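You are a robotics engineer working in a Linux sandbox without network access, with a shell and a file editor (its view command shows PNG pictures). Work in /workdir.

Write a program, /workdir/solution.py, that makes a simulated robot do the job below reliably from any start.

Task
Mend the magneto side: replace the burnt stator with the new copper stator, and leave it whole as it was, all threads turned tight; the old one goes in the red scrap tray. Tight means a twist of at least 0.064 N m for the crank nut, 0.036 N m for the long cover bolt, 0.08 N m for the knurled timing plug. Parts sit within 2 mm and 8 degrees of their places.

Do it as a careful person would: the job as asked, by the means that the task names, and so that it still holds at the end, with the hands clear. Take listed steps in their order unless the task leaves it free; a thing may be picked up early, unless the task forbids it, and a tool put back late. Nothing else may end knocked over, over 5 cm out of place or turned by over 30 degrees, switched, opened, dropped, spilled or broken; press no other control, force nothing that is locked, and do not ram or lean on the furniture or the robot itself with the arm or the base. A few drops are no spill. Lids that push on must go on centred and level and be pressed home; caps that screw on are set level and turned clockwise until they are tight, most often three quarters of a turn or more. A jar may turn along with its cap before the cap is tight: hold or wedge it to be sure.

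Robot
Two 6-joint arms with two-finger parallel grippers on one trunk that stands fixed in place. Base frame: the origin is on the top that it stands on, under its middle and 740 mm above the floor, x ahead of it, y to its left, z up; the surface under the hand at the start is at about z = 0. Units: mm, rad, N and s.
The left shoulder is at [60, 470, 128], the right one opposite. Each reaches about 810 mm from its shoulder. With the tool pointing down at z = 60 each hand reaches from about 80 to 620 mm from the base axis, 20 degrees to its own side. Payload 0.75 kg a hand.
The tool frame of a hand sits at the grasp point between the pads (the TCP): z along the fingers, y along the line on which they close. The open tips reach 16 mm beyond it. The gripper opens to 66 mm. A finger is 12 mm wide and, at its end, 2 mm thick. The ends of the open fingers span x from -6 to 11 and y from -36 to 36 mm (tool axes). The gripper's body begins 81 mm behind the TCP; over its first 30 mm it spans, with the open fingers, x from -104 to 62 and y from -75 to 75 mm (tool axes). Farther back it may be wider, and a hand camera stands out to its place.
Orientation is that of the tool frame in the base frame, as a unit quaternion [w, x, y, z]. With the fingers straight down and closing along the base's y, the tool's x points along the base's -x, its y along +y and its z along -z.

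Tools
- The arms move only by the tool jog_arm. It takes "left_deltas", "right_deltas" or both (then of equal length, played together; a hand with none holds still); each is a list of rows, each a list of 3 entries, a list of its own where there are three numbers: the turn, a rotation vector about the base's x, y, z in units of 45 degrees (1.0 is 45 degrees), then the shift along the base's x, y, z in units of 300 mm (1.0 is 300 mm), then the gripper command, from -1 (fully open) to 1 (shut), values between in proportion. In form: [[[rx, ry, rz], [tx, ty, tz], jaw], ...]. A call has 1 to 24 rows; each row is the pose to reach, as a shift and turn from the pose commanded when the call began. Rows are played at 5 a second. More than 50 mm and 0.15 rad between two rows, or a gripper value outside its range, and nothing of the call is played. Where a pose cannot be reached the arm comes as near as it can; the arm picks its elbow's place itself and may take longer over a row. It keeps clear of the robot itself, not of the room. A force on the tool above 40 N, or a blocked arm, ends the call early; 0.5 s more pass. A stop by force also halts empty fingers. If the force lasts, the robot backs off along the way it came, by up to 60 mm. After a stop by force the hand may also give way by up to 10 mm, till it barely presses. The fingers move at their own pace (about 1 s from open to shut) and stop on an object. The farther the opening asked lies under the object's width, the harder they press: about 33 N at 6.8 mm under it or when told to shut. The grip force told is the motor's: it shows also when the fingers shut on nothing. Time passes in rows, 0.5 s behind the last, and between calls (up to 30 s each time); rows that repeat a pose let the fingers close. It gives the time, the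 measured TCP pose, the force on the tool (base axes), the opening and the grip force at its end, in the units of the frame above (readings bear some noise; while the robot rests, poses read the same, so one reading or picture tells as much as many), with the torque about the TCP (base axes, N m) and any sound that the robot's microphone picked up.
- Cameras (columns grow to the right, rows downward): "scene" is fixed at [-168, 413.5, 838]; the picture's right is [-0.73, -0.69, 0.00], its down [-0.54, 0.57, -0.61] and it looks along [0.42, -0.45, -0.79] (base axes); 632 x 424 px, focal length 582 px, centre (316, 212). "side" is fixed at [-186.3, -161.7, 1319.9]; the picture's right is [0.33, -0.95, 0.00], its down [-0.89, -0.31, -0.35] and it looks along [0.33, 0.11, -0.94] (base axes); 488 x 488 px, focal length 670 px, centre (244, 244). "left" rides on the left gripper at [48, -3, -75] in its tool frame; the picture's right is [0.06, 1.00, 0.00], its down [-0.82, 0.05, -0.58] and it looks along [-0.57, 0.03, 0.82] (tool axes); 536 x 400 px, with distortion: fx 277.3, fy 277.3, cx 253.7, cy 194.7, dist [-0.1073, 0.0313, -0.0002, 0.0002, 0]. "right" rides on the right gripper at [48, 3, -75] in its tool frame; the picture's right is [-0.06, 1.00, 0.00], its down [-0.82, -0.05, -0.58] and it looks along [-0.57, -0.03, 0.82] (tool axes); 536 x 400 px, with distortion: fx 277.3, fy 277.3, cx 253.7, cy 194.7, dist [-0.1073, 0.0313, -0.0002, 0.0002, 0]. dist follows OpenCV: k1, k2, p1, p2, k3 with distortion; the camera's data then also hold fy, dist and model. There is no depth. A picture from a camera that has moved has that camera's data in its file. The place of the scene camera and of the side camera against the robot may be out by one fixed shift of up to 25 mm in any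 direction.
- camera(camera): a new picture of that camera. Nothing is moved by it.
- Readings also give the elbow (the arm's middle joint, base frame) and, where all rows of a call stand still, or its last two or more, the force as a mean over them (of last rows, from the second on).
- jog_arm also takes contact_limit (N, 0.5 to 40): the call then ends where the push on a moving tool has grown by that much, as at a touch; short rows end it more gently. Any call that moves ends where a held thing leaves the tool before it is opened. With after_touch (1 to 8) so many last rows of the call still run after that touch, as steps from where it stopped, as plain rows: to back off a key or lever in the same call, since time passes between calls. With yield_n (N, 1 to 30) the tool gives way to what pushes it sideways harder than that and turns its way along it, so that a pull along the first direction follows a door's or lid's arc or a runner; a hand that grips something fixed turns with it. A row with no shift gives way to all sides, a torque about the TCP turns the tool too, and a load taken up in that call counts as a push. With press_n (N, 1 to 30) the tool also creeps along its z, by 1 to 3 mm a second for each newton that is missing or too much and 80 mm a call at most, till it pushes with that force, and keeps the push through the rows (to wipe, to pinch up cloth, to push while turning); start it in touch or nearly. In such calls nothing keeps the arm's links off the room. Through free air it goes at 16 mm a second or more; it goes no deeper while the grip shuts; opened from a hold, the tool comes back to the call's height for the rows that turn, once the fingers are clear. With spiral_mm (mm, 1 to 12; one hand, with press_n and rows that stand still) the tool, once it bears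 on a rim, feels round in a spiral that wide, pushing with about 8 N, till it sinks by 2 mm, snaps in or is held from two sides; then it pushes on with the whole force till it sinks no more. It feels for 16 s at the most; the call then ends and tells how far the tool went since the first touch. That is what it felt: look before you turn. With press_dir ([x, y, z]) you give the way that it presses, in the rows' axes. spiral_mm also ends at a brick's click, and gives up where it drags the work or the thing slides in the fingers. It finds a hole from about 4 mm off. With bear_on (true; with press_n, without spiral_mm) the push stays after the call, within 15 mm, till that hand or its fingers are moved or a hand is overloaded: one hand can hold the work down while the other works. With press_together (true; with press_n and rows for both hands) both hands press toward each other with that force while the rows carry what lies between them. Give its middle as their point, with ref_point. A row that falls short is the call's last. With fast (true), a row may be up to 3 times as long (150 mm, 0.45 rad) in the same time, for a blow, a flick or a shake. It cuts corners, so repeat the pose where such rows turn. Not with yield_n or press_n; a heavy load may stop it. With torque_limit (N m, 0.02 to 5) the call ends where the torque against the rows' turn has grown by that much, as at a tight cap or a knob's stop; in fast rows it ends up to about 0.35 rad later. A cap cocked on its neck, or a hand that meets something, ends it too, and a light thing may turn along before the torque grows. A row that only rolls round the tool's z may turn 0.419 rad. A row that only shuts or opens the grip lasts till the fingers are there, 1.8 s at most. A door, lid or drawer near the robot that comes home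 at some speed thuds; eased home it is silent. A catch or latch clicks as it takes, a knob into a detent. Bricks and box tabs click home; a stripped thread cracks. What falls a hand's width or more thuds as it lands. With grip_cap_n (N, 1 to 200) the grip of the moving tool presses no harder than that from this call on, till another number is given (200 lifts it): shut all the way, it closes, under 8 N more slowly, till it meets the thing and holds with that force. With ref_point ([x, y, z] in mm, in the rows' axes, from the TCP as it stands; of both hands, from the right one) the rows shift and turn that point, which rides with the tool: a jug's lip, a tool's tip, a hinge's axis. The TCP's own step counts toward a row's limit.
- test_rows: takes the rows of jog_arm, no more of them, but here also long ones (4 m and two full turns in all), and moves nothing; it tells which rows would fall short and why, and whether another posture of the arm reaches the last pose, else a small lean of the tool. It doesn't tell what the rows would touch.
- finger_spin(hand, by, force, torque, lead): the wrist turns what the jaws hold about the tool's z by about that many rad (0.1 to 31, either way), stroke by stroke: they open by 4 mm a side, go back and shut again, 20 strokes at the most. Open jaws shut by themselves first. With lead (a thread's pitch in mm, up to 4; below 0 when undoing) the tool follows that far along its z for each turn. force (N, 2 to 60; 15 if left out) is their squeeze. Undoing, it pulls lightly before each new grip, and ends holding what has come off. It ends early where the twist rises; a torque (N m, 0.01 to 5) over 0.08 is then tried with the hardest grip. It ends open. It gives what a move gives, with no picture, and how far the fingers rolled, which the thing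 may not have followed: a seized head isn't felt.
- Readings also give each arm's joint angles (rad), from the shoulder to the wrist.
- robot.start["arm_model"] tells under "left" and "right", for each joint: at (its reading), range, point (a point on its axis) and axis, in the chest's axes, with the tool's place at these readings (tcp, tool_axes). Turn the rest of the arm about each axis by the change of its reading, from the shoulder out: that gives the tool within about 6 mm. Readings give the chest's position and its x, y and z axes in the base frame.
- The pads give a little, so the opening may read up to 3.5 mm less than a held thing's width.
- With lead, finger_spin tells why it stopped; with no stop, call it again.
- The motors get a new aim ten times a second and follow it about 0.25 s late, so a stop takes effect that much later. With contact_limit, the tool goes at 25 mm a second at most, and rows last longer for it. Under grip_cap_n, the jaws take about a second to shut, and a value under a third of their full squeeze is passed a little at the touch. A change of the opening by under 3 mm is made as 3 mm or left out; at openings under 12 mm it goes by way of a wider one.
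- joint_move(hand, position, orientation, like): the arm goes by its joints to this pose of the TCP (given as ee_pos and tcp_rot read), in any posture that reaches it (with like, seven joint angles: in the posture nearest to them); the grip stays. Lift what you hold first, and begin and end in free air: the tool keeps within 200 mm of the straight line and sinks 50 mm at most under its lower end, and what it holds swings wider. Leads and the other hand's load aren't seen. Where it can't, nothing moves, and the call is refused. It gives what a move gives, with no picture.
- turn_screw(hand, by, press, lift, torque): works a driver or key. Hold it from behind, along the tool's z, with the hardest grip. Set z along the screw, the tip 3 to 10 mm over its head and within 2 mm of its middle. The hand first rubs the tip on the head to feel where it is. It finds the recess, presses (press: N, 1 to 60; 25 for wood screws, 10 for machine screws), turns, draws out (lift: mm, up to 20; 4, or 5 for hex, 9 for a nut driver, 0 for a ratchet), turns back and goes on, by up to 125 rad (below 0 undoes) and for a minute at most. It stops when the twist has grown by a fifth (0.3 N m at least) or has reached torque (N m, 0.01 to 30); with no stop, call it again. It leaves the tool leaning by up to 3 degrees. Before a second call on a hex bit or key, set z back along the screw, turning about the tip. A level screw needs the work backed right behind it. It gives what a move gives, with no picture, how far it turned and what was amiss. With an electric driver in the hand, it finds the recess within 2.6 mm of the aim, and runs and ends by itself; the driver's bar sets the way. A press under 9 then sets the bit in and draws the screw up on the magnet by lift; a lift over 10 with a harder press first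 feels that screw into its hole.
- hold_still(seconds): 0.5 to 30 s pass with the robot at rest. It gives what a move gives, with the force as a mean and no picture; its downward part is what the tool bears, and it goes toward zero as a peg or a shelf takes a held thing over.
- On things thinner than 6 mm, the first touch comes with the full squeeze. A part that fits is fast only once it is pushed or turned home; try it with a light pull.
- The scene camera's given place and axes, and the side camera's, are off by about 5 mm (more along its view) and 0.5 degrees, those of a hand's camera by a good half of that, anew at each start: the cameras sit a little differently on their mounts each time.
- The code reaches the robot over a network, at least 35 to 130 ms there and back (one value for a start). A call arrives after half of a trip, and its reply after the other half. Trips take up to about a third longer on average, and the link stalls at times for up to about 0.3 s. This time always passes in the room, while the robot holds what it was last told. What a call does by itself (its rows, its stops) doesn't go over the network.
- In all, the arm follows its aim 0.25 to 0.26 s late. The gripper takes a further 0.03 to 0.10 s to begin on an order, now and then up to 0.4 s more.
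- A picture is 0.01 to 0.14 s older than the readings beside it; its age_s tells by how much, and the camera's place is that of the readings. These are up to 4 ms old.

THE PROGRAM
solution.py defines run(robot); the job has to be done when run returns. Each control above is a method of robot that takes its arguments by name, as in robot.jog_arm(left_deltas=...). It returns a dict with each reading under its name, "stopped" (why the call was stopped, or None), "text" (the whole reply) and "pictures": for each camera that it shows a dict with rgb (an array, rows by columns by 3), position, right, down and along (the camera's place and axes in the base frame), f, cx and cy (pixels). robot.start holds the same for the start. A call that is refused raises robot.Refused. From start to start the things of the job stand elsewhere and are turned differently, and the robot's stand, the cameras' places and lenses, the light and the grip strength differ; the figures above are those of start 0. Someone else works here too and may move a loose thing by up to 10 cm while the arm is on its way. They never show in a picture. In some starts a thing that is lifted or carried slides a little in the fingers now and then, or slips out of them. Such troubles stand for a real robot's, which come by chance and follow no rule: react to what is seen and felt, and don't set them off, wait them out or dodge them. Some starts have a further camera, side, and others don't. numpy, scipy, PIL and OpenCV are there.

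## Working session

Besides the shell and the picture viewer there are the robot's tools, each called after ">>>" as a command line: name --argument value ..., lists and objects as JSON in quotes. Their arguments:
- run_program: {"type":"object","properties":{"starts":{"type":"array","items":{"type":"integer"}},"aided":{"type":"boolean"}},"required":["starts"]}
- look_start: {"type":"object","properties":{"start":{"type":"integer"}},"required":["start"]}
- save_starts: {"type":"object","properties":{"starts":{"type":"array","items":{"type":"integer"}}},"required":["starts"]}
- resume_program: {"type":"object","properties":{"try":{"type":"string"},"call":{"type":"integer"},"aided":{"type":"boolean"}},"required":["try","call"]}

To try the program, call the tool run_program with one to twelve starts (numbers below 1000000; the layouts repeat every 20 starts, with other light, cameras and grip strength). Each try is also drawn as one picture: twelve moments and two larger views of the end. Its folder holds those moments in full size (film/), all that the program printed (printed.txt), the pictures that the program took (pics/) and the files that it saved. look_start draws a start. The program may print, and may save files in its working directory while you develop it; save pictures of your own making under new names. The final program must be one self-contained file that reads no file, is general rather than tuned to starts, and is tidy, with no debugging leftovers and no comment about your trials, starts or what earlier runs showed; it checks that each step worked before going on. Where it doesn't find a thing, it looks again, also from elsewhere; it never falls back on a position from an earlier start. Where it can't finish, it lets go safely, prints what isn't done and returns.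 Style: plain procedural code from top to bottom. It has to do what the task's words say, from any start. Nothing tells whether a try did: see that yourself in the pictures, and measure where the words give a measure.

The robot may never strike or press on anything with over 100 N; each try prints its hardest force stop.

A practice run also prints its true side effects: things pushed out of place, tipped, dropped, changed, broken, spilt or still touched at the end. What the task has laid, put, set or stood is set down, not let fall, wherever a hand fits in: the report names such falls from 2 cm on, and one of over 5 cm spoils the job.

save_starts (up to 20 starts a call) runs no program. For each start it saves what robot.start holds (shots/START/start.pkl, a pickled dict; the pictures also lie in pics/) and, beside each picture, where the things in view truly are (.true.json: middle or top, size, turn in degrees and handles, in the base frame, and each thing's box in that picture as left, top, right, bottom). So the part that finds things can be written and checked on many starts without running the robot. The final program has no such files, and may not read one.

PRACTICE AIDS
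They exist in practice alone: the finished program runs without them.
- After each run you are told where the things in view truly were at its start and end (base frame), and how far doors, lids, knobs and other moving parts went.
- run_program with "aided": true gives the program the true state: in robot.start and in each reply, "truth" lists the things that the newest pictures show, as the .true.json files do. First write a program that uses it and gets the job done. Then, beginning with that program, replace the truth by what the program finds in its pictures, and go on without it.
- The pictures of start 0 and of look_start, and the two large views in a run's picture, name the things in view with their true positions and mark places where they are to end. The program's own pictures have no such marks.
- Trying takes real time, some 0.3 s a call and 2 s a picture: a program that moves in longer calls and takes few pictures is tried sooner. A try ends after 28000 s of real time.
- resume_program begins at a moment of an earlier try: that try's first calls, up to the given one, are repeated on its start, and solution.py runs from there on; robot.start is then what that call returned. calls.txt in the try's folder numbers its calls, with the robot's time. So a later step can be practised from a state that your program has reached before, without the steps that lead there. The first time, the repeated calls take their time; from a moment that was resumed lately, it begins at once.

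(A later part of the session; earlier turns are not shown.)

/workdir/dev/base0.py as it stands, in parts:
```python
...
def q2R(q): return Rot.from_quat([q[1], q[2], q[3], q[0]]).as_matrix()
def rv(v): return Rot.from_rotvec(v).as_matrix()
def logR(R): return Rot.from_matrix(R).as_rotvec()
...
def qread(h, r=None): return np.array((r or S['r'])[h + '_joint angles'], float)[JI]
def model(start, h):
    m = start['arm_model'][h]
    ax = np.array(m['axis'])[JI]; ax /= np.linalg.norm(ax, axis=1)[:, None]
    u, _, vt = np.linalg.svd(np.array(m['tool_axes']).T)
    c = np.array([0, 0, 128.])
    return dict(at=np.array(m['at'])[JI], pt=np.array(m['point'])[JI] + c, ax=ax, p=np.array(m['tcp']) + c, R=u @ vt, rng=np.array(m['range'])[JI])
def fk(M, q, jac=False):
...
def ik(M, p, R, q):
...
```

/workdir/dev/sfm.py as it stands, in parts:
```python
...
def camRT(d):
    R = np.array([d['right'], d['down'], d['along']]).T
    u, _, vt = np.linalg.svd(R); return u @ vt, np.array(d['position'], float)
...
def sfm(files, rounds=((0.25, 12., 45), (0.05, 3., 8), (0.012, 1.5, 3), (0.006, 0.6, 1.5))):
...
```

View /tmp/m0.png

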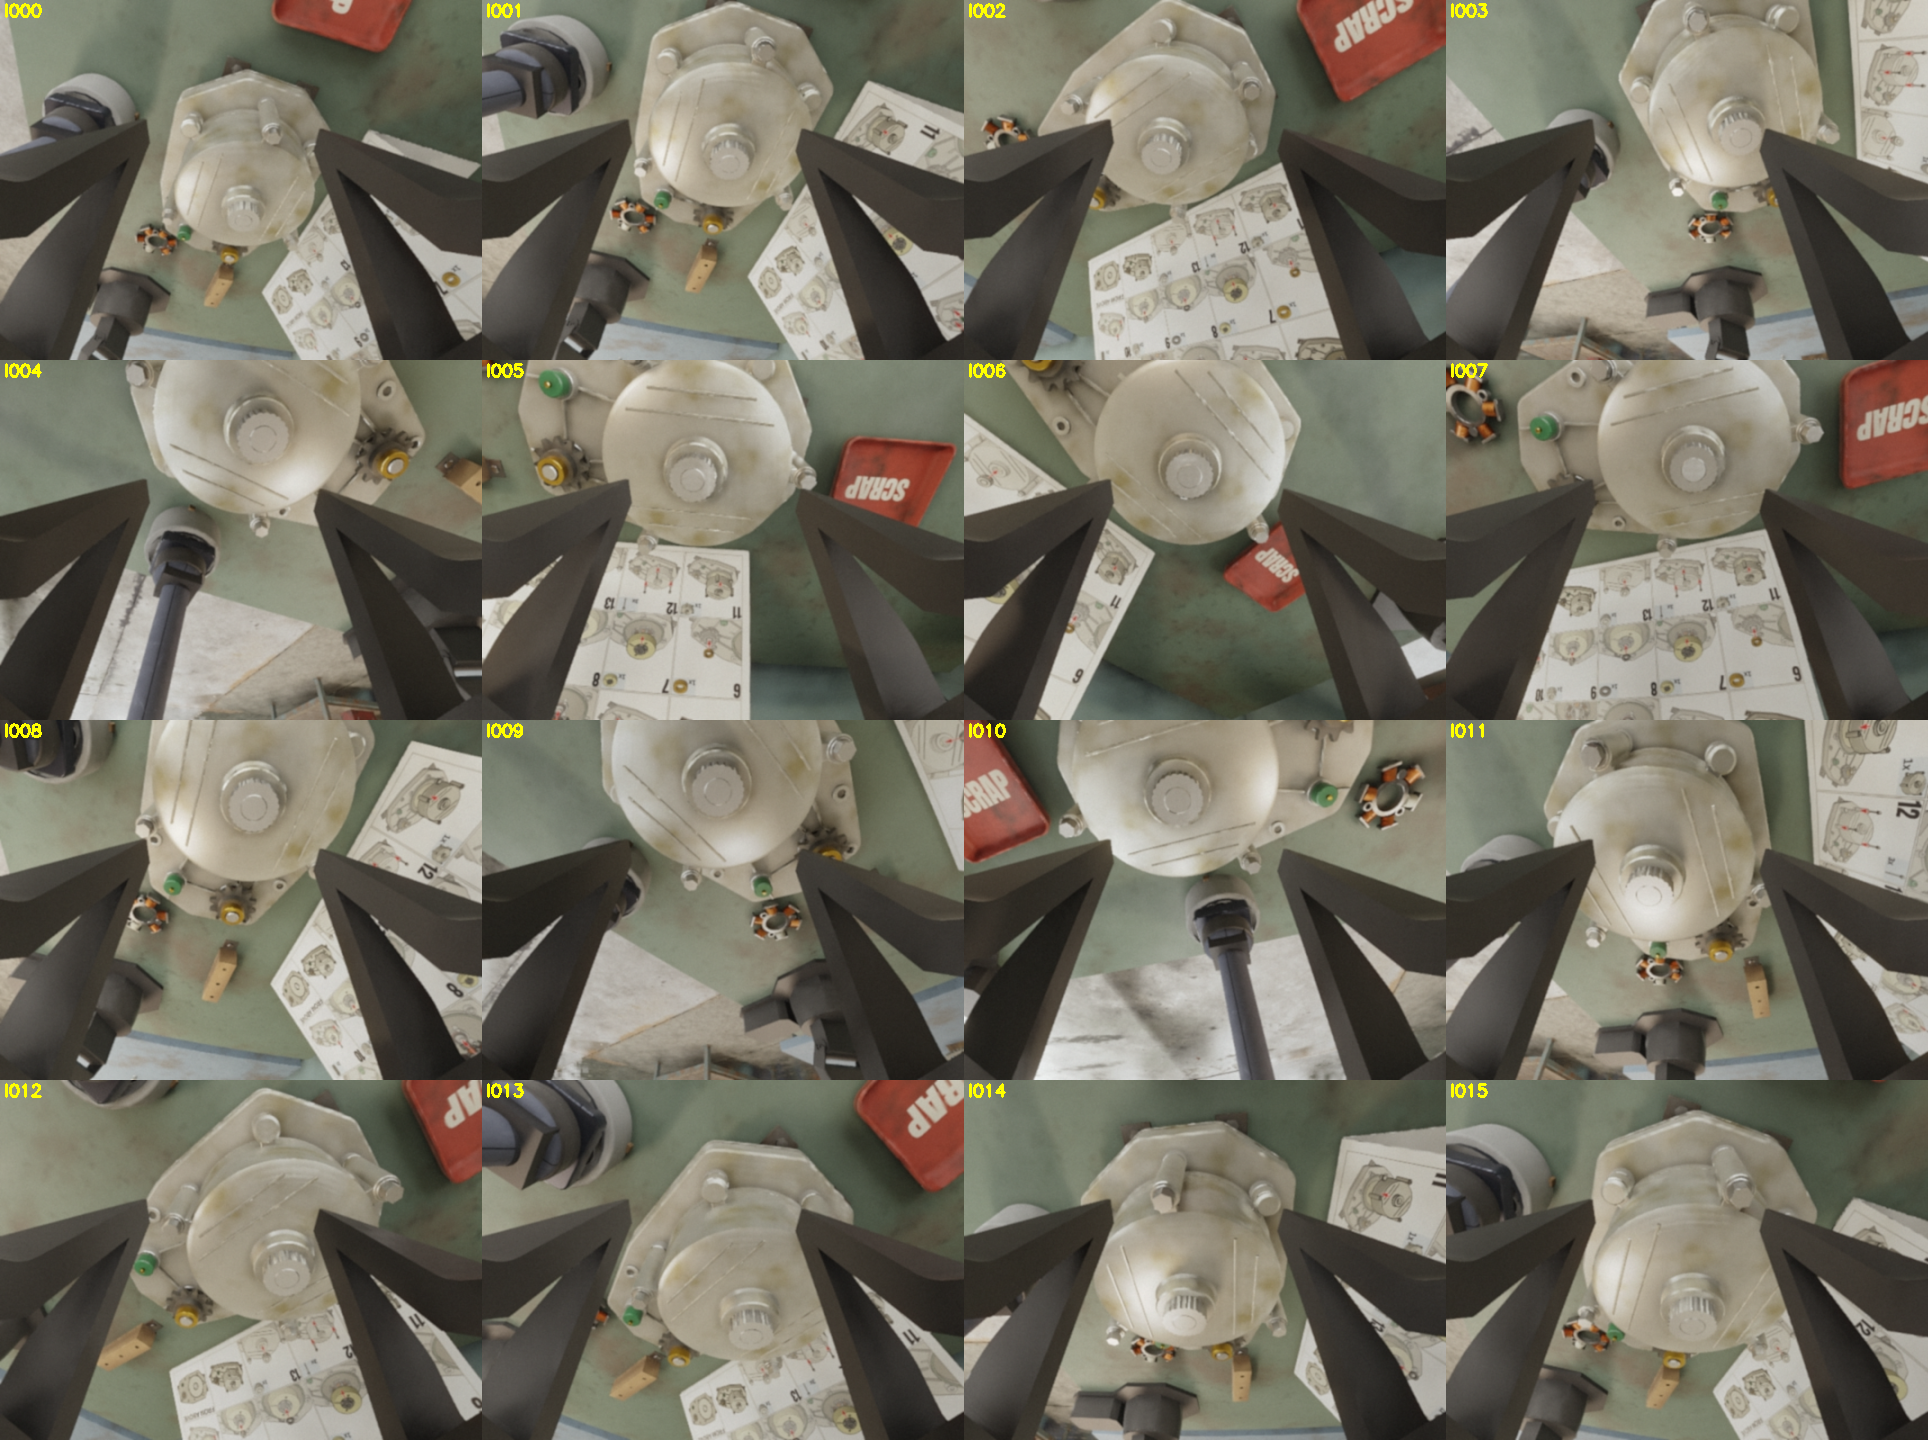

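```bash
cd /workdir; paste /tmp/o16 /tmp/o2 /tmp/o10 | expand -t 62
```

```text
matched 9.36816143989563                                      matched 9.896796941757202                                     matched 8.569852352142334
points 1789 obs 10416 median err 0.29538273945995713 10.37064528465271                                                      points 1845 obs 11094 median err 0.28170238986969487 10.959087133407593                                                     points 1683 obs 10376 median err 0.3046659989597226 9.572200298309326
matched 11.362040281295776                                    matched 11.963926792144775                                    matched 10.563878774642944
points 1692 obs 9383 median err 0.2632820143377356 12.25082778930664                                                        points 1751 obs 10265 median err 0.2633856541749744 12.975278377532959                                                      points 1608 obs 9413 median err 0.2744657288975266 11.501834630966187
matched 12.431957244873047                                    matched 13.17160940170288                                     matched 11.70690131187439
points 1750 obs 9762 median err 0.26416832922975453 13.380590438842773                                                      points 1900 obs 10838 median err 0.26805219673470904 14.20746397972107                                                      points 1689 obs 9762 median err 0.27552349238756935 12.668198585510254
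matched 13.563971281051636                                    matched 14.4031400680542                                      matched 12.861274480819702
points 1646 obs 9429 median err 0.2489787985814833 14.490077495574951                                                       points 1770 obs 10568 median err 0.2549254771652607 15.462701797485352                                                      points 1599 obs 9706 median err 0.2592255345925468 13.853352308273315
l000 244 [-0.28  0.54 -2.61] [-1.25 -0.64  1.32]              l000 241 [-3.01 -1.12 -0.49] [-2.69  0.53 -2.27]              l000 296 [-0.86 -0.86  2.29] [-4.49  0.2   4.87]
l001 275 [ 1.59  2.09 -0.58] [-1.26 -0.59  1.27]              l001 299 [-1.11 -1.51 -0.28] [-2.71  0.53 -2.4 ]              l001 319 [-0.83 -0.6   3.19] [-4.49  0.19  4.83]
l002 315 [ 0.71  2.19 -0.59] [-1.32 -0.73  1.26]              l002 383 [-0.69 -1.16  1.3 ] [-2.59  0.77 -2.42]              l002 318 [ 1.74 -3.36  5.51] [-4.41  0.31  4.58]
l003 139 [ 2.53  1.35 -0.56] [-1.14 -0.56  1.24]              l003 137 [-2.05 -1.56 -0.95] [-2.88  0.48 -2.4 ]              l003 133 [-0.88  2.43  2.23] [-4.66  0.19  4.87]
l004 48 [3.87 0.99 2.37] [-1.01 -0.66  1.3 ]                  l004 42 [-3.4  -1.52  0.44] [-2.96  0.18 -2.36]               l004 19 [1.55 3.54 4.89] [-4.66  0.16  4.64]
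l005 196 [1.72 2.02 1.94] [-1.26 -0.82  1.23]                 l005 293 [ 1.5  -0.15  3.65] [-2.68  1.05 -2.52]              l005 181 [ 5.74 -4.86  9.25] [-4.48  0.31  4.53]
l006 73 [1.47 1.29 3.77] [-1.18 -0.89  1.18]                  l006 172 [1.06 0.51 4.46] [-2.81  1.09 -2.65]                 l006 61 [ 8.6  -3.56 11.97] [-4.45  0.47  4.56]
l007 291 [2.62 3.03 2.37] [-1.33 -0.74  1.2 ]                 l007 371 [ 2.02 -0.37  2.79] [-2.63  0.92 -2.63]              l007 277 [ 4.33 -5.88  8.59] [-4.37  0.31  4.65]
l008 221 [4.02 3.07 1.28] [-1.28 -0.65  1.21]                 l008 265 [ 0.78 -1.93  0.35] [-2.65  0.57 -2.57]              l008 267 [ 0.46 -2.42  4.76] [-4.56  0.19  4.73]
l009 90 [4.12 1.65 2.19] [-1.06 -0.63  1.27]                  l009 74 [-1.63 -1.41 -0.97] [-3.04  0.28 -2.5 ]               l009 66 [1.24 2.51 5.12] [-4.61  0.21  4.66]
l010 24 [ 2.63 -0.45  4.16] [-0.83 -1.01  1.17]               l010 50 [-1.71 -1.52  2.06] [-3.03  0.5  -2.68]               l010 8 [ 7.15 -1.52  4.7 ] [-4.03  1.    4.28]
l011 121 [3.5  2.19 1.76] [-1.33 -0.55  1.38]                 l011 136 [ 0.28 -0.62 -0.15] [-2.96  0.13 -2.21]              l011 85 [1.21 0.36 3.12] [-4.58 -0.25  4.85]
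l012 283 [5.05 0.84 0.51] [-1.17 -0.54  1.29]                 l012 208 [ 0.14 -2.82  0.44] [-2.42  1.2  -2.23]              l012 250 [ 1.16 -5.22  5.  ] [-4.29  0.54  4.81]
l013 217 [ 3.42 -0.83 -1.6 ] [-1.11 -0.7   1.49]              l013 179 [-1.71 -3.05 -0.81] [-2.4   1.04 -1.94]              l013 216 [ 0.29 -5.26  4.25] [-4.45  0.59  5.26]
l014 102 [ 1.54  1.37 -0.68] [-1.38 -0.68  1.51]              l014 103 [-1.54 -0.62 -0.83] [-2.91 -0.02 -1.83]              l014 126 [ 0.39 -0.4   0.77] [-4.6  -0.37  5.3 ]
l015 180 [ 3.06  0.3  -0.84] [-1.22 -0.58  1.54]              l015 160 [-1.26 -2.04 -1.29] [-2.66  0.47 -1.86]              l015 166 [-0.39 -2.96  1.68] [-4.46  0.09  5.12]
l016 164 [ 2.35  1.24 -0.29] [-1.33 -0.46  1.35]              l016 195 [-1.11  0.17 -1.66] [-3.01  1.53 -2.31]              l016 193 [-0.15 -0.85  1.02] [-4.15 -0.94  4.64]
l017 171 [ 1.65  1.73 -1.73] [-1.15 -0.81  1.36]              l017 249 [-1.08 -2.81  1.28] [-2.39 -0.37 -1.96]              l017 266 [-0.88 -1.79  4.37] [-4.87  1.34  4.91]
l018 288 [ 1.79  0.99 -0.69] [-0.92 -0.56  1.5 ]              l018 289 [-0.44 -1.26 -1.44] [-1.47  1.25 -2.6 ]              l018 324 [-1.5  -1.26  0.57] [-5.62  0.44  4.1 ]
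l019 205 [ 2.66  2.26 -0.7 ] [-1.6  -0.7   1.19]              l019 225 [-1.36 -1.76  0.7 ] [-3.76 -0.29 -1.65]              l019 235 [ 0.84 -1.41  4.88] [-3.35  0.12  5.43]
l020 244 [-0.68  3.65 -1.07] [-1.23 -0.71  1.01]              l020 262 [-1.93 -0.88  0.6 ] [-2.66  0.47 -3.07]              l020 264 [-0.94  1.41  4.65] [-4.5   0.13  4.35]
l021 232 [-2.39  1.03 -4.41] [-1.28 -0.63  1.14]              l021 240 [-4.83 -0.46  0.71] [-2.73  0.55 -2.63]              l021 313 [-1.07  0.26  3.7 ] [-4.55  0.13  4.68]
l022 160 [-0.21 -2.37 -4.7 ] [-1.21 -0.53  1.49]              l022 174 [-5.72 -1.36 -1.02] [-2.64  0.48 -1.8 ]              l022 157 [-0.41 -1.39 -0.55] [-4.46  0.12  5.29]
l023 83 [ 1.88 -3.67 -4.48] [-1.17 -0.56  1.76]               l023 67 [-4.58 -1.81 -2.32] [-2.47  0.23 -1.23]               l023 53 [-0.38 -2.97 -2.68] [-4.49  0.06  5.57]
l024 146 [-0.76 -1.43 -3.24] [-1.66 -0.51  1.64]              l024 149 [-2.86  0.63 -1.44] [-2.97 -0.51 -1.48]              l024 152 [ 0.71 -1.59 -2.56] [-4.45 -0.64  5.62]
l025 152 [-2.33 -3.09 -5.82] [-1.48 -0.54  1.53]              l025 166 [-5.76 -0.3  -1.7 ] [-2.91 -0.15 -1.77]              l025 163 [ 0.44 -0.87 -2.28] [-4.58 -0.19  5.29]
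l026 67 [-0.18 -4.6  -4.81] [-1.27 -0.63  1.86]               l026 74 [-3.9  -0.61 -2.61] [-2.68 -0.27 -1.1 ]               l026 82 [ 0.62 -2.1  -3.25] [-4.5  -0.34  5.78]
r000 213 [-2.62 -0.13 -0.1 ] [3.73 1.64 0.3 ]                 r000 180 [ 0.76 -0.12 -0.54] [ 2.57 -0.05 -1.27]              r000 149 [-3.96  0.99 -2.89] [ 1.9   0.18 -3.39]
r001 217 [-2.56  0.15  0.02] [3.71 1.62 0.31]                 r001 235 [0.99 0.88 0.04] [ 2.55 -0.01 -1.14]                 r001 146 [-2.9   1.61 -3.93] [ 1.9   0.15 -3.27]
r002 269 [-0.5  -0.11  2.18] [3.77 1.45 0.32]                 r002 236 [0.67 2.31 0.85] [ 2.52 -0.06 -1.13]                 r002 265 [-0.7   5.34 -3.39] [ 2.15 -0.14 -3.28]
r003 88 [-4.57 -1.41 -1.47] [3.6  1.75 0.36]                  r003 128 [1.29 0.8  0.14] [ 2.6  -0.14 -1.16]                 r003 86 [-2.77 -0.64 -3.28] [ 1.62  0.18 -3.51]
r004 35 [-5.69 -3.   -0.28] [3.3  1.7  0.54]                  r004 49 [1.25 1.33 1.46] [ 2.76 -0.33 -1.05]                  r004 22 [ 0.77 -1.94 -2.67] [ 1.22 -0.03 -3.31]
r005 298 [ 0.76 -1.64  3.64] [3.55 1.13 0.5 ]                 r005 366 [1.83 3.54 2.98] [ 2.54  0.13 -1.03]                 r005 298 [ 3.73  6.08 -2.84] [ 2.31 -0.55 -2.9 ]
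r006 188 [ 0.4  -4.29  4.46] [3.31 1.06 0.74]                 r006 269 [1.81 3.99 3.53] [ 2.66 -0.04 -0.87]                 r006 228 [ 6.97  4.47 -2.23] [ 1.87 -0.67 -3.07]
r007 271 [ 0.   -1.3   2.58] [3.64 1.23 0.76]                 r007 260 [1.36 3.2  2.26] [ 2.58 -0.   -0.89]                 r007 283 [ 2.9   6.12 -3.36] [ 2.19 -0.28 -3.13]
r008 110 [-2.95 -0.64 -0.08] [3.7  1.57 0.75]                 r008 157 [1.35 2.69 0.53] [ 2.56 -0.12 -0.93]                 r008 87 [-0.72  2.73 -4.62] [ 2.    0.1  -3.22]
r009 34 [-5.09 -2.32 -1.05] [3.37 1.79 0.82]                  r009 27 [0.83 1.19 1.18] [ 2.73 -0.36 -1.04]                  r009 30 [ 0.01 -1.59 -4.52] [ 1.55  0.14 -3.23]
r010 18 [-5.29 -5.07  0.81] [3.04 1.51 0.84]                  r010 30 [1.98 1.37 2.62] [ 3.01 -0.22 -0.87]                  r010 15 [0.41 0.85 1.25] [ 0.66 -1.22 -2.9 ]
r011 65 [-3.28 -0.2   0.48] [3.9  1.24 0.11]                  r011 126 [3.29 1.69 0.83] [ 2.76 -0.43 -1.27]                 r011 86 [ 0.56 -1.52 -3.16] [ 1.68 -0.08 -3.24]
r012 140 [-0.7  -1.9   0.57] [3.43 1.88 0.1 ]                 r012 156 [ 0.25  2.81 -0.16] [ 2.31  0.21 -1.24]              r012 168 [-0.74  5.35 -5.53] [ 1.94  0.21 -3.27]
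r013 128 [-0.81 -0.8   0.89] [ 3.3   1.97 -0.53]              r013 126 [ 0.38  1.6  -0.8 ] [ 2.31  0.26 -1.56]              r013 129 [-2.32  5.17 -4.56] [ 1.9   0.26 -3.89]
r014 80 [-1.73  0.43  0.63] [ 3.93  1.14 -0.53]               r014 123 [ 3.63  1.03 -0.31] [ 2.72 -0.41 -1.55]              r014 89 [ 0.05 -1.52 -3.41] [ 1.88 -0.12 -3.69]
r015 106 [-0.79 -0.03  0.32] [ 3.71  1.56 -0.62]              r015 113 [ 2.17  1.64 -1.31] [ 2.52 -0.1  -1.59]              r015 88 [-0.64  0.99 -4.62] [ 2.01  0.19 -3.61]
r016 157 [-1.8  -2.07 -2.09] [3.72 1.58 0.24]                 r016 168 [ 1.31  1.24 -1.14] [ 2.44 -0.48 -1.06]              r016 146 [-2.72  0.58 -5.48] [ 1.91 -0.52 -3.31]
r017 158 [-2.23  1.16  2.71] [ 3.77  1.71 -0.13]              r017 156 [0.81 1.01 0.66] [ 2.64  0.3  -1.38]                 r017 90 [-2.42  3.56 -2.25] [ 2.02  0.63 -3.22]
r018 136 [-1.68  0.86  3.2 ] [ 3.97  1.25 -0.6 ]              r018 137 [2.22 1.38 1.36] [ 2.33 -0.2  -1.74]                 r018 106 [-1.62  2.1  -1.86] [ 1.56 -0.02 -3.79]
r019 190 [-1.88 -1.33 -2.78] [3.41 2.13 0.92]                 r019 243 [ 0.18  1.15 -1.74] [ 2.69  0.12 -0.67]              r019 213 [-1.88  1.61 -6.52] [ 2.36  0.51 -2.74]
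r020 211 [-4.14 -0.26 -0.83] [3.65 1.47 1.48]                 r020 241 [-0.63  1.09  1.56] [ 2.55 -0.24 -0.61]              r020 178 [-3.28  2.07 -2.81] [ 2.07  0.07 -2.7 ]
r021 165 [-3.55  0.16 -0.15] [3.71 1.6  0.83]                 r021 155 [ 0.09 -0.55  0.23] [ 2.61 -0.09 -0.97]              r021 160 [-5.44  3.11 -0.85] [ 2.07  0.07 -3.  ]
r022 105 [-0.99  0.25 -0.01] [ 3.69  1.51 -0.71]              r022 133 [ 1.49 -0.55 -2.26] [ 2.47 -0.12 -1.69]              r022 135 [-4.18  0.9  -1.56] [ 1.94  0.14 -3.66]
r023 62 [0.87 0.32 0.56] [ 3.56  1.24 -1.54]                  r023 71 [ 3.07 -0.21 -4.1 ] [ 2.48 -0.3  -2.15]               r023 83 [-2.77 -0.88 -3.27] [ 1.97  0.05 -4.13]
r024 96 [1.71 2.22 1.84] [ 4.21  0.48 -1.14]                  r024 135 [ 5.2  -0.25 -2.22] [ 2.83 -0.73 -1.92]              r024 141 [-0.42 -2.47 -2.66] [ 2.14 -0.58 -3.89]
r025 104 [0.49 2.07 1.68] [ 3.99  0.91 -0.93]                 r025 160 [ 3.29 -1.41 -2.57] [ 2.72 -0.43 -1.71]              r025 147 [-2.51 -0.34 -1.93] [ 2.16 -0.31 -3.53]
r026 55 [3.26 1.5  1.29] [ 3.87  0.52 -1.97]                  r026 75 [ 5.02 -1.52 -3.95] [ 2.71 -0.63 -2.25]               r026 80 [-1.56 -2.08 -2.22] [ 2.07 -0.44 -4.23]
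```

```bash
cd /workdir; export OMP_NUM_THREADS=1 OPENBLAS_NUM_THREADS=1; cat > /tmp/t.py <<'EOF'
__name__='x'
exec(open('/workdir/dev/sfm.py').read())
from scipy.optimize import least_squares
MT={'left':(np.array([48,-3,-75.]),np.array([[0.06,1,0],[-0.82,0.05,-0.58],[-0.57,0.03,0.82]]).T)}
for s,run in ((16,'004_start16'),(2,'004_start2'),(10,'004_start10'),(3,'003_start8')):
    files,Rs,ts,X,n,obs=pickle.load(open(f'/tmp/s{s}.pkl','rb'))
    st=pickle.load(open(f'runs/{run}/start.pkl','rb'))
    ds=[pickle.load(open(f,'rb')) for f in files]
    D={}
    for h in('left','right'):
        M=model(st,h); K=[k for k,d in enumerate(ds) if d['cam']==h and n[k]>50]
        rel=[]
        for k in K:
            R,t=camRT(ds[k]); p=np.array(ds[k]['read'][h+'_ee_pos']); Rt=q2R(ds[k]['read'][h+'_tcp_rot']); rel.append(np.r_[Rt.T@(t-p),logR(Rt.T@R)])
        rel=np.array(rel); m=rel.mean(0)
        if s==16: print(h,'mount',np.round(m,4).tolist(),rel.std(0)*[1,1,1,57,57,57])
        qs=[]
        for k in K:
            R,t=camRT(ds[k]); Rt=R@rv(m[3:]).T; qs.append(ik(M,t-Rt@m[:3],Rt,qread(h,ds[k]['read'])))
        if s==16: print('ik-read',np.std([q-qread(h,ds[k]['read']) for q,k in zip(qs,K)],axis=0)*1000)
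        D[h]=(M,K,m,np.array(qs))
    for mode in (0,1,2):
        def res(x,show=False):
            out=[]; G=rv(x[:3]); 
            for i,h in enumerate(('left','right')):
                M,K,m,qs=D[h]; y=x[7+i*21:28+i*21]; rr=[]
                for k,q in zip(K,qs):
                    dq=y[:6].copy()
                    if mode>0:
                        a2=q[1]+0.196; a3=q[1]+q[2]; a4=a3+q[4]
                        dq[1]+=y[12]*(np.sin(a2)*0.6+np.sin(a3)*0.4); dq[2]+=y[13]*np.sin(a3); dq[4]+=y[14]*np.sin(a4)
                    if mode>1: dq+=y[15:21]*(q-qs.mean(0))
                    p,R=fk(M,q+dq); t=p+R@(m[:3]+y[6:9]); Rc=R@rv(y[9:12])@rv(m[3:])
                    t2=G@(ts[k]-[220,0,150])*(1+x[6])+[220,0,150]+x[3:6]; 
                    e=logR(Rc@(G@Rs[k]).T); c=R@[-48,0,75+60.]
                    rr.append(np.r_[(t-t2+np.cross(e,Rc[:,2]*180))/0.2,e/0.0012])
                rr=np.array(rr)
                if show: print(run,h,mode,'rms',np.sqrt((rr**2).mean(0))*[.2,.2,.2,.069,.069,.069],'dq',np.degrees(y[:6]),'cam',y[6:9],np.degrees(y[9:12]),np.degrees(y[12:15]),y[15:21]*100)
                out+=[rr.ravel(),y[:6]/0.1,y[6:9]/3,y[9:12]/0.01,y[12:15]/0.03,y[15:]/0.03]
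            if show: print('   gauge',np.degrees(x[:3]),x[3:6],x[6]*100)
            return np.concatenate(out)
        r=least_squares(res,np.zeros(49),loss='soft_l1',x_scale='jac',max_nfev=15); res(r.x,True)
EOF
python3 /tmp/t.py
```

```text
left mount [47.4431, -3.0205, -75.2472, -0.49, -0.4615, 1.4591] [0.38 0.2  0.37 0.06 0.06 0.05]
ik-read [0.91 1.53 2.06 0.87 2.03 0.95]
right mount [47.8139, 2.4495, -75.1764, -0.4688, -0.4974, 1.5742] [0.33 0.28 0.39 0.08 0.07 0.09]
ik-read [0.58 1.33 2.41 1.01 1.89 1.11]
004_start16 left 0 rms [0.36 0.18 0.41 0.05 0.08 0.04] dq [-1.14 -0.63  0.2   0.97  0.69 -0.33] cam [ 1.49  2.78 -2.21] [ 0.18 -0.09  0.44] [ 0.  0. -0.] [ 0.  0. -0.  0. -0. -0.]
004_start16 right 0 rms [0.5  0.42 0.69 0.05 0.1  0.07] dq [-0.79 -0.84 -0.02  4.33 -2.05  0.08] cam [-1.16  1.39  2.04] [-0.37 -0.33  0.08] [0. 0. 0.] [0. 0. 0. 0. 0. 0.]
   gauge [ 0.88  1.73 -0.95] [-4.03  7.3   2.41] 0.5708763620020665
004_start16 left 1 rms [0.48 0.26 0.39 0.1  0.11 0.03] dq [-1.49 -0.93  0.09  1.28  0.87 -0.51] cam [ 1.51  3.08 -3.5 ] [ 0.23 -0.08  0.51] [0.47 0.21 0.21] [-0.  0. -0. -0. -0. -0.]
004_start16 right 1 rms [0.54 0.47 0.44 0.28 0.18 0.15] dq [-1.01 -1.5   0.08  4.75 -2.61  0.03] cam [-2.84  1.15  0.73] [-0.35  0.31 -0.13] [ 0.75  0.09 -0.35] [0. 0. 0. 0. 0. 0.]
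   gauge [ 0.93  2.13 -0.85] [-3.42  8.9   3.43] 0.5095625140914388
004_start16 left 2 rms [0.33 0.32 0.24 0.12 0.12 0.1 ] dq [-0.91 -0.31  0.06  0.8   0.12 -0.2 ] cam [0.92 2.61 0.06] [ 0.19 -0.07  0.42] [-0.53  0.07  0.62] [-1.   -0.71 -0.63 -0.65  0.21 -0.09]
004_start16 right 2 rms [0.55 0.51 0.38 0.1  0.11 0.08] dq [-0.62 -0.59  0.09  3.78 -1.78  0.26] cam [-2.27  1.42  3.  ] [-0.36 -0.3   0.15] [-0.74  0.12 -0.91] [ 1.29  0.96 -0.99 -0.65 -1.71  0.03]
   gauge [ 0.44  1.31 -1.02] [-3.53  4.96  2.29] -0.045702700330984204
004_start2 left 0 rms [0.41 0.21 0.6  0.06 0.1  0.06] dq [-0.79 -0.42 -0.25  2.63 -1.58 -2.7 ] cam [-1.88 -0.37  2.26] [-0.19  0.13  1.42] [0. 0. 0.] [0. 0. 0. 0. 0. 0.]
004_start2 right 0 rms [0.26 0.24 0.31 0.07 0.06 0.05] dq [-0.78 -0.27  0.11  1.79 -1.84  0.98] cam [ 0.25  0.42 -1.27] [ 0.13 -0.02  0.59] [0. 0. 0.] [0. 0. 0. 0. 0. 0.]
   gauge [-0.18  1.12 -1.05] [-2.09 -1.81  2.41] -1.7841997660861344
004_start2 left 1 rms [1.08 0.54 0.99 0.37 0.55 0.27] dq [-0.07 -0.24 -0.16  1.09 -1.01 -1.84] cam [ 0.46 -0.71  1.91] [ 0.09 -0.69  0.95] [-0.   -0.16 -0.24] [-0. -0.  0. -0. -0. -0.]
004_start2 right 1 rms [1.29 1.09 0.93 0.34 0.11 0.3 ] dq [-0.19 -0.08 -0.2   0.59 -1.96  0.87] cam [ 0.94 -0.17  1.72] [-0.04  0.03  0.63] [-0.19 -0.21  4.  ] [0. 0. 0. 0. 0. 0.]
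   gauge [ 0.13 -0.01 -0.46] [-1.01  1.22  2.18] -1.343390320336126
004_start2 left 2 rms [0.37 0.33 0.5  0.14 0.17 0.1 ] dq [-0.57 -0.55 -0.08  2.18 -0.99 -2.48] cam [-1.69 -0.43  4.01] [-0.11  0.07  1.34] [-0.63 -0.09 -0.68] [ 1.96  2.02  0.1   0.23 -1.2   0.03]
004_start2 right 2 rms [0.39 0.3  0.3  0.1  0.06 0.08] dq [-0.55 -0.2  -0.13  1.52 -1.8   1.08] cam [0.22 0.84 0.43] [0.08 0.02 0.67] [-0.19 -0.09  0.59] [ 0.55  0.9   0.72 -0.45  0.47 -0.1 ]
   gauge [ 0.07  0.84 -0.99] [-2.42  0.53  2.33] -1.107953259208054
004_start10 left 0 rms [0.68 0.92 0.65 0.47 0.18 0.16] dq [-0.32 -0.57 -0.47  1.18 -1.89  3.68] cam [-0.58 -0.37 -1.66] [ 0.1  -0.07 -1.14] [0. 0. 0.] [-0. -0.  0.  0.  0. -0.]
004_start10 right 0 rms [1.28 0.73 0.85 0.26 0.17 0.21] dq [-0.45  0.01 -0.2   0.99 -1.73  2.27] cam [2.37 1.81 3.7 ] [-0.45 -0.54  0.36] [0. 0. 0.] [0. 0. 0. 0. 0. 0.]
   gauge [0.84 0.13 0.21] [-1.98  0.73  3.66] -1.7513714341763926
004_start10 left 1 rms [0.5  0.45 0.59 0.09 0.18 0.1 ] dq [-0.64 -0.41 -0.21  1.67 -2.06  3.68] cam [ 0.1  -1.09 -1.51] [ 0.1  -0.17 -0.94] [-0.3  -0.18 -0.21] [-0.  0.  0. -0.  0. -0.]
004_start10 right 1 rms [1.05 0.79 0.61 0.17 0.11 0.16] dq [-0.58 -0.28 -0.06  1.32 -1.88  2.19] cam [1.69 1.82 3.62] [-0.45 -0.33  0.24] [ 0.35 -0.03  1.23] [0. 0. 0. 0. 0. 0.]
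   gauge [0.93 0.46 0.29] [-2.4   1.21  3.95] -1.8629271474465685
004_start10 left 2 rms [0.53 0.74 0.79 0.4  0.5  0.21] dq [-0.22 -0.26 -0.38  0.68 -1.67  3.73] cam [ 0.48  0.39 -0.91] [ 0.68 -0.38 -1.05] [-0.38 -0.38  0.5 ] [ 1.69  1.18  1.14 -1.08  1.   -0.27]
004_start10 right 2 rms [1.23 0.89 0.92 0.33 0.21 0.31] dq [-0.28 -0.09 -0.1   0.51 -1.49  2.51] cam [2.35 1.64 3.33] [-0.71 -0.43  0.48] [-0.09 -0.1   0.18] [ 1.62  1.63  0.66 -0.76  0.3  -0.69]
   gauge [0.71 0.04 0.06] [-1.19  0.83  2.91] -0.6675159505973269
003_start8 left 0 rms [0.18 0.26 0.32 0.05 0.07 0.06] dq [ 0.24 -0.05 -0.5  -0.39  0.02 -0.23] cam [ 1.32 -0.93 -1.77] [-0.14 -0.2   0.03] [0. 0. 0.] [ 0. -0. -0.  0. -0.  0.]
003_start8 right 0 rms [0.5  0.37 0.44 0.13 0.12 0.07] dq [ 0.45 -0.04 -0.18 -1.56 -0.15  1.42] cam [ 2.05 -0.69 -5.22] [-0.35 -0.12  0.04] [0. 0. 0.] [0. 0. 0. 0. 0. 0.]
   gauge [-0.24 -0.72 -0.15] [-0.08 -1.9   5.41] -0.07784177543537114
003_start8 left 1 rms [0.18 0.26 0.32 0.05 0.06 0.06] dq [ 0.2  -0.16  0.1  -0.38  0.06 -0.23] cam [ 1.32 -0.94 -1.96] [-0.14 -0.2   0.02] [ 0.12 -0.58 -0.08] [-0. -0.  0. -0. -0.  0.]
003_start8 right 1 rms [0.5  0.37 0.43 0.13 0.13 0.07] dq [ 0.43  0.15 -0.26 -1.56 -0.18  1.38] cam [ 2.04 -0.7  -5.45] [-0.39 -0.13  0.04] [-0.19  0.02  0.41] [0. 0. 0. 0. 0. 0.]
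   gauge [-0.2  -0.69 -0.11] [ 0.04 -1.55  5.61] -0.08209467397194435
003_start8 left 2 rms [0.18 0.25 0.32 0.05 0.06 0.06] dq [ 0.22  0.02 -0.16 -0.39 -0.12 -0.15] cam [ 1.26 -0.87 -0.56] [-0.15 -0.19  0.11] [ 0.07 -0.2  -0.12] [-0.11 -0.3  -0.33 -0.51 -0.51 -0.05]
003_start8 right 2 rms [0.49 0.35 0.48 0.13 0.11 0.08] dq [ 0.42 -0.04 -0.15 -1.48 -0.2   1.28] cam [ 2.   -0.82 -1.66] [-0.38 -0.11  0.12] [ 0.   -0.04  1.41] [ 0.07 -0.52 -0.32  0.9  -0.25 -0.08]
   gauge [-0.12 -0.67 -0.14] [ 0.07 -1.85  2.53] -0.16504098979172221
```

```bash
cd /workdir; export OMP_NUM_THREADS=1 OPENBLAS_NUM_THREADS=1; cat >> dev/base0.py <<'EOF'
def gauss(res, x, iters=8, c=None, eps=1e-6):
    x = np.array(x, float)
    for it in range(iters):
        r = res(x); J = np.array([(res(x + eps * e) - r) / eps for e in np.eye(len(x))]).T
        w = np.ones(len(r)) if c is None or it < 2 else 1 / (1 + (r / c) ** 2)
        H = J.T @ (J * w[:, None]); x -= np.linalg.solve(H + 1e-9 * np.eye(len(x)), J.T @ (w * r))
    return x, np.linalg.inv(H + 1e-9 * np.eye(len(x)))
EOF
sed -i 's/r=least_squares(res,np.zeros(49).*/x,C=gauss(res,np.zeros(49),5,c=3); res(x,True)/' /tmp/t.py; python3 /tmp/t.py
```

```text
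left mount [47.4431, -3.0205, -75.2472, -0.49, -0.4615, 1.4591] [0.38 0.2  0.37 0.06 0.06 0.05]
ik-read [0.91 1.53 2.06 0.87 2.03 0.95]
right mount [47.8139, 2.4495, -75.1764, -0.4688, -0.4974, 1.5742] [0.33 0.28 0.39 0.08 0.07 0.09]
ik-read [0.58 1.33 2.41 1.01 1.89 1.11]
004_start16 left 0 rms [0.36 0.15 0.41 0.05 0.08 0.04] dq [-1.24 -0.63  0.22  1.01  0.72 -0.88] cam [ 1.62  2.38 -3.41] [ 0.18 -0.11 -0.06] [0. 0. 0.] [0. 0. 0. 0. 0. 0.]
004_start16 right 0 rms [0.5  0.38 0.64 0.05 0.06 0.08] dq [-0.84 -0.83  0.18  4.43 -2.27  0.09] cam [-1.56  1.36 -0.11] [-0.3  -0.28 -0.04] [0. 0. 0.] [0. 0. 0. 0. 0. 0.]
   gauge [ 0.89  1.76 -0.89] [-3.6   7.64  3.42] 0.6398946269683299
004_start16 left 1 rms [0.27 0.16 0.3  0.07 0.1  0.04] dq [-1.08 -0.92  0.22  1.02  0.68 -0.81] cam [ 1.4   2.31 -3.57] [ 0.19 -0.07 -0.06] [ 0.29  0.06 -0.04] [0. 0. 0. 0. 0. 0.]
004_start16 right 1 rms [0.44 0.3  0.29 0.12 0.05 0.07] dq [-0.67 -1.73  1.07  4.34 -2.27  0.36] cam [-2.06  1.46 -0.4 ] [-0.34 -0.2  -0.04] [ 0.96 -0.67 -0.58] [0. 0. 0. 0. 0. 0.]
   gauge [ 0.81  1.74 -0.98] [-4.81  7.19  4.32] 0.6103027998883199
004_start16 left 2 rms [0.23 0.16 0.26 0.05 0.08 0.05] dq [-1.02 -1.45  0.96  0.98  0.71 -0.77] cam [ 0.85  2.18 -3.71] [ 0.16 -0.06 -0.06] [ 1.36 -0.73 -0.73] [-0.28 -2.18 -1.12 -0.03 -1.48 -0.07]
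004_start16 right 2 rms [0.23 0.19 0.27 0.06 0.05 0.06] dq [-0.65 -1.5   0.96  4.38 -2.18  0.43] cam [-2.68  1.7   0.69] [-0.29 -0.22 -0.05] [ 0.75 -0.86 -1.05] [ 0.18 -0.95 -1.03 -0.12 -1.53  0.11]
   gauge [ 0.9   1.71 -1.01] [-4.99  7.98  5.3 ] -0.20460343205698767
004_start2 left 0 rms [0.46 0.2  0.47 0.06 0.09 0.06] dq [-0.88 -0.36 -0.25  2.69 -1.71 -4.16] cam [-2.01 -1.36  1.61] [-0.2   0.17  0.08] [0. 0. 0.] [0. 0. 0. 0. 0. 0.]
004_start2 right 0 rms [0.3  0.22 0.36 0.06 0.06 0.05] dq [-0.87 -0.3   0.27  1.8  -1.93  1.49] cam [ 0.34 -0.16 -2.  ] [ 0.13 -0.    0.02] [0. 0. 0.] [0. 0. 0. 0. 0. 0.]
   gauge [-0.21  1.15 -1.08] [-1.47 -2.32  2.41] -1.6980252243629594
004_start2 left 1 rms [0.41 0.16 0.36 0.09 0.07 0.05] dq [-0.79 -0.68  0.2   2.65 -1.76 -4.06] cam [-2.26 -1.41  0.99] [-0.2   0.22  0.08] [ 0.38 -0.34 -0.35] [0. 0. 0. 0. 0. 0.]
004_start2 right 1 rms [0.26 0.22 0.29 0.06 0.07 0.05] dq [-0.8  -0.59  0.31  1.79 -1.98  1.56] cam [ 0.11 -0.1  -1.93] [0.12 0.05 0.02] [0.24 0.05 0.04] [0. 0. 0. 0. 0. 0.]
   gauge [-0.17  1.13 -1.08] [-1.99 -2.21  2.87] -1.6825460042939357
004_start2 left 2 rms [0.34 0.14 0.32 0.06 0.06 0.05] dq [-0.79 -1.92  1.11  2.62 -1.69 -4.02] cam [-2.63 -1.57  1.48] [-0.24  0.23  0.09] [ 2.41 -1.29 -0.91] [-0.07 -2.75 -0.84 -0.31 -1.33 -0.04]
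004_start2 right 2 rms [0.25 0.2  0.26 0.06 0.07 0.05] dq [-0.78 -0.04  0.    1.78 -1.99  1.55] cam [-0.3  -0.04 -1.36] [0.14 0.05 0.02] [-0.6   0.25 -0.14] [-0.03  0.25 -0.46 -0.27 -0.6  -0.07]
   gauge [-0.11  1.08 -1.04] [-2.06 -1.74  3.41] -2.1441687042396613
004_start10 left 0 rms [0.46 0.52 0.83 0.09 0.09 0.11] dq [-0.89 -0.8   0.33  2.05 -2.24  4.38] cam [-0.29 -0.6  -7.57] [-0.06 -0.   -0.02] [0. 0. 0.] [0. 0. 0. 0. 0. 0.]
004_start10 right 0 rms [0.53 0.54 0.54 0.1  0.08 0.12] dq [-0.69 -0.17 -0.33  1.81 -1.92  2.32] cam [0.72 1.74 3.  ] [-0.48 -0.17 -0.03] [0. 0. 0.] [0. 0. 0. 0. 0. 0.]
   gauge [1.29 0.84 0.32] [-2.79  3.44  7.2 ] -1.7882207747646757
004_start10 left 1 rms [0.39 0.43 0.64 0.14 0.1  0.11] dq [-0.76 -1.34  1.29  1.99 -2.21  4.55] cam [-0.53 -0.66 -7.94] [-0.05  0.04 -0.02] [ 0.64 -0.82 -0.95] [0. 0. 0. 0. 0. 0.]
004_start10 right 1 rms [0.45 0.57 0.45 0.09 0.1  0.12] dq [-0.57 -0.42 -0.99  1.83 -1.99  2.39] cam [0.41 1.79 3.71] [-0.5  -0.14 -0.03] [0.15 0.76 0.34] [0. 0. 0. 0. 0. 0.]
   gauge [1.42 0.84 0.37] [-3.69  3.93  7.32] -1.8255190390084763
004_start10 left 2 rms [0.32 0.35 0.6  0.08 0.07 0.11] dq [-0.71 -2.77  2.16  1.99 -2.07  4.64] cam [-0.94 -0.82 -4.46] [-0.08  0.02 -0.02] [ 2.84 -1.94 -1.1 ] [-0.47 -3.03 -1.05 -1.53 -1.65 -0.07]
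004_start10 right 2 rms [0.39 0.56 0.44 0.09 0.09 0.11] dq [-0.49 -1.39  0.28  1.8  -2.06  2.44] cam [-0.29  1.93  5.58] [-0.48 -0.13 -0.03] [ 1.89 -0.45  0.05] [-0.22 -2.78 -1.1  -1.47 -1.29 -0.11]
   gauge [1.38 0.79 0.4 ] [-3.97  3.57  5.9 ] -2.5478245999774347
003_start8 left 0 rms [0.18 0.26 0.32 0.05 0.06 0.06] dq [ 0.25 -0.05 -0.49 -0.4   0.01 -0.22] cam [ 1.34 -0.94 -1.78] [-0.14 -0.2   0.03] [0. 0. 0.] [0. 0. 0. 0. 0. 0.]
003_start8 right 0 rms [0.5  0.37 0.44 0.13 0.12 0.07] dq [ 0.45 -0.05 -0.17 -1.56 -0.15  1.43] cam [ 2.09 -0.67 -5.11] [-0.34 -0.12  0.04] [0. 0. 0.] [0. 0. 0. 0. 0. 0.]
   gauge [-0.23 -0.73 -0.15] [-0.16 -1.93  5.33] -0.07303216832604674
003_start8 left 1 rms [0.18 0.26 0.32 0.05 0.06 0.06] dq [ 0.22 -0.15  0.06 -0.38  0.05 -0.22] cam [ 1.35 -0.94 -1.93] [-0.14 -0.2   0.03] [ 0.1  -0.53 -0.08] [0. 0. 0. 0. 0. 0.]
003_start8 right 1 rms [0.5  0.36 0.43 0.13 0.13 0.07] dq [ 0.46  0.13 -0.22 -1.57 -0.15  1.41] cam [ 2.11 -0.71 -5.49] [-0.38 -0.13  0.04] [-0.17 -0.02  0.61] [0. 0. 0. 0. 0. 0.]
   gauge [-0.22 -0.7  -0.12] [-0.08 -1.62  5.62] -0.06982483905488827
003_start8 left 2 rms [0.18 0.23 0.31 0.05 0.06 0.06] dq [ 0.25 -0.61  1.42 -0.39  0.1  -0.21] cam [ 1.27 -0.95 -1.65] [-0.15 -0.2   0.03] [ 0.95 -2.05 -0.39] [-0.24 -1.16 -0.38 -0.27 -0.73 -0.06]
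003_start8 right 2 rms [0.43 0.35 0.46 0.13 0.12 0.07] dq [ 0.43 -0.14  0.11 -1.55 -0.18  1.4 ] cam [ 1.99 -0.71 -5.13] [-0.38 -0.12  0.04] [ 0.22 -0.27  1.15] [ 0.15 -0.75 -0.42  0.93 -0.47 -0.06]
   gauge [-0.2  -0.71 -0.14] [-0.11 -2.05  5.52] -0.2094998901748179
```

```bash
cd /workdir; python3 -c "
import cv2, numpy as np
def c(f,x,y,w,h,s): return cv2.resize(cv2.imread(f)[y:y+h,x:x+w],None,fx=s,fy=s,interpolation=cv2.INTER_CUBIC)
a=c('runs/004_start10/r000.png',130,30,320,240,3); b=c('runs/004_start10/r013.png',100,0,320,240,3); d=c('runs/004_start10/l015.png',100,0,320,240,3); e=c('runs/004_start10/l023.png',100,60,320,240,3)
cv2.imwrite('/tmp/m0.png',np.vstack([np.hstack([a,b]),np.hstack([d,e])]))
"
```

```text
(no output)
```

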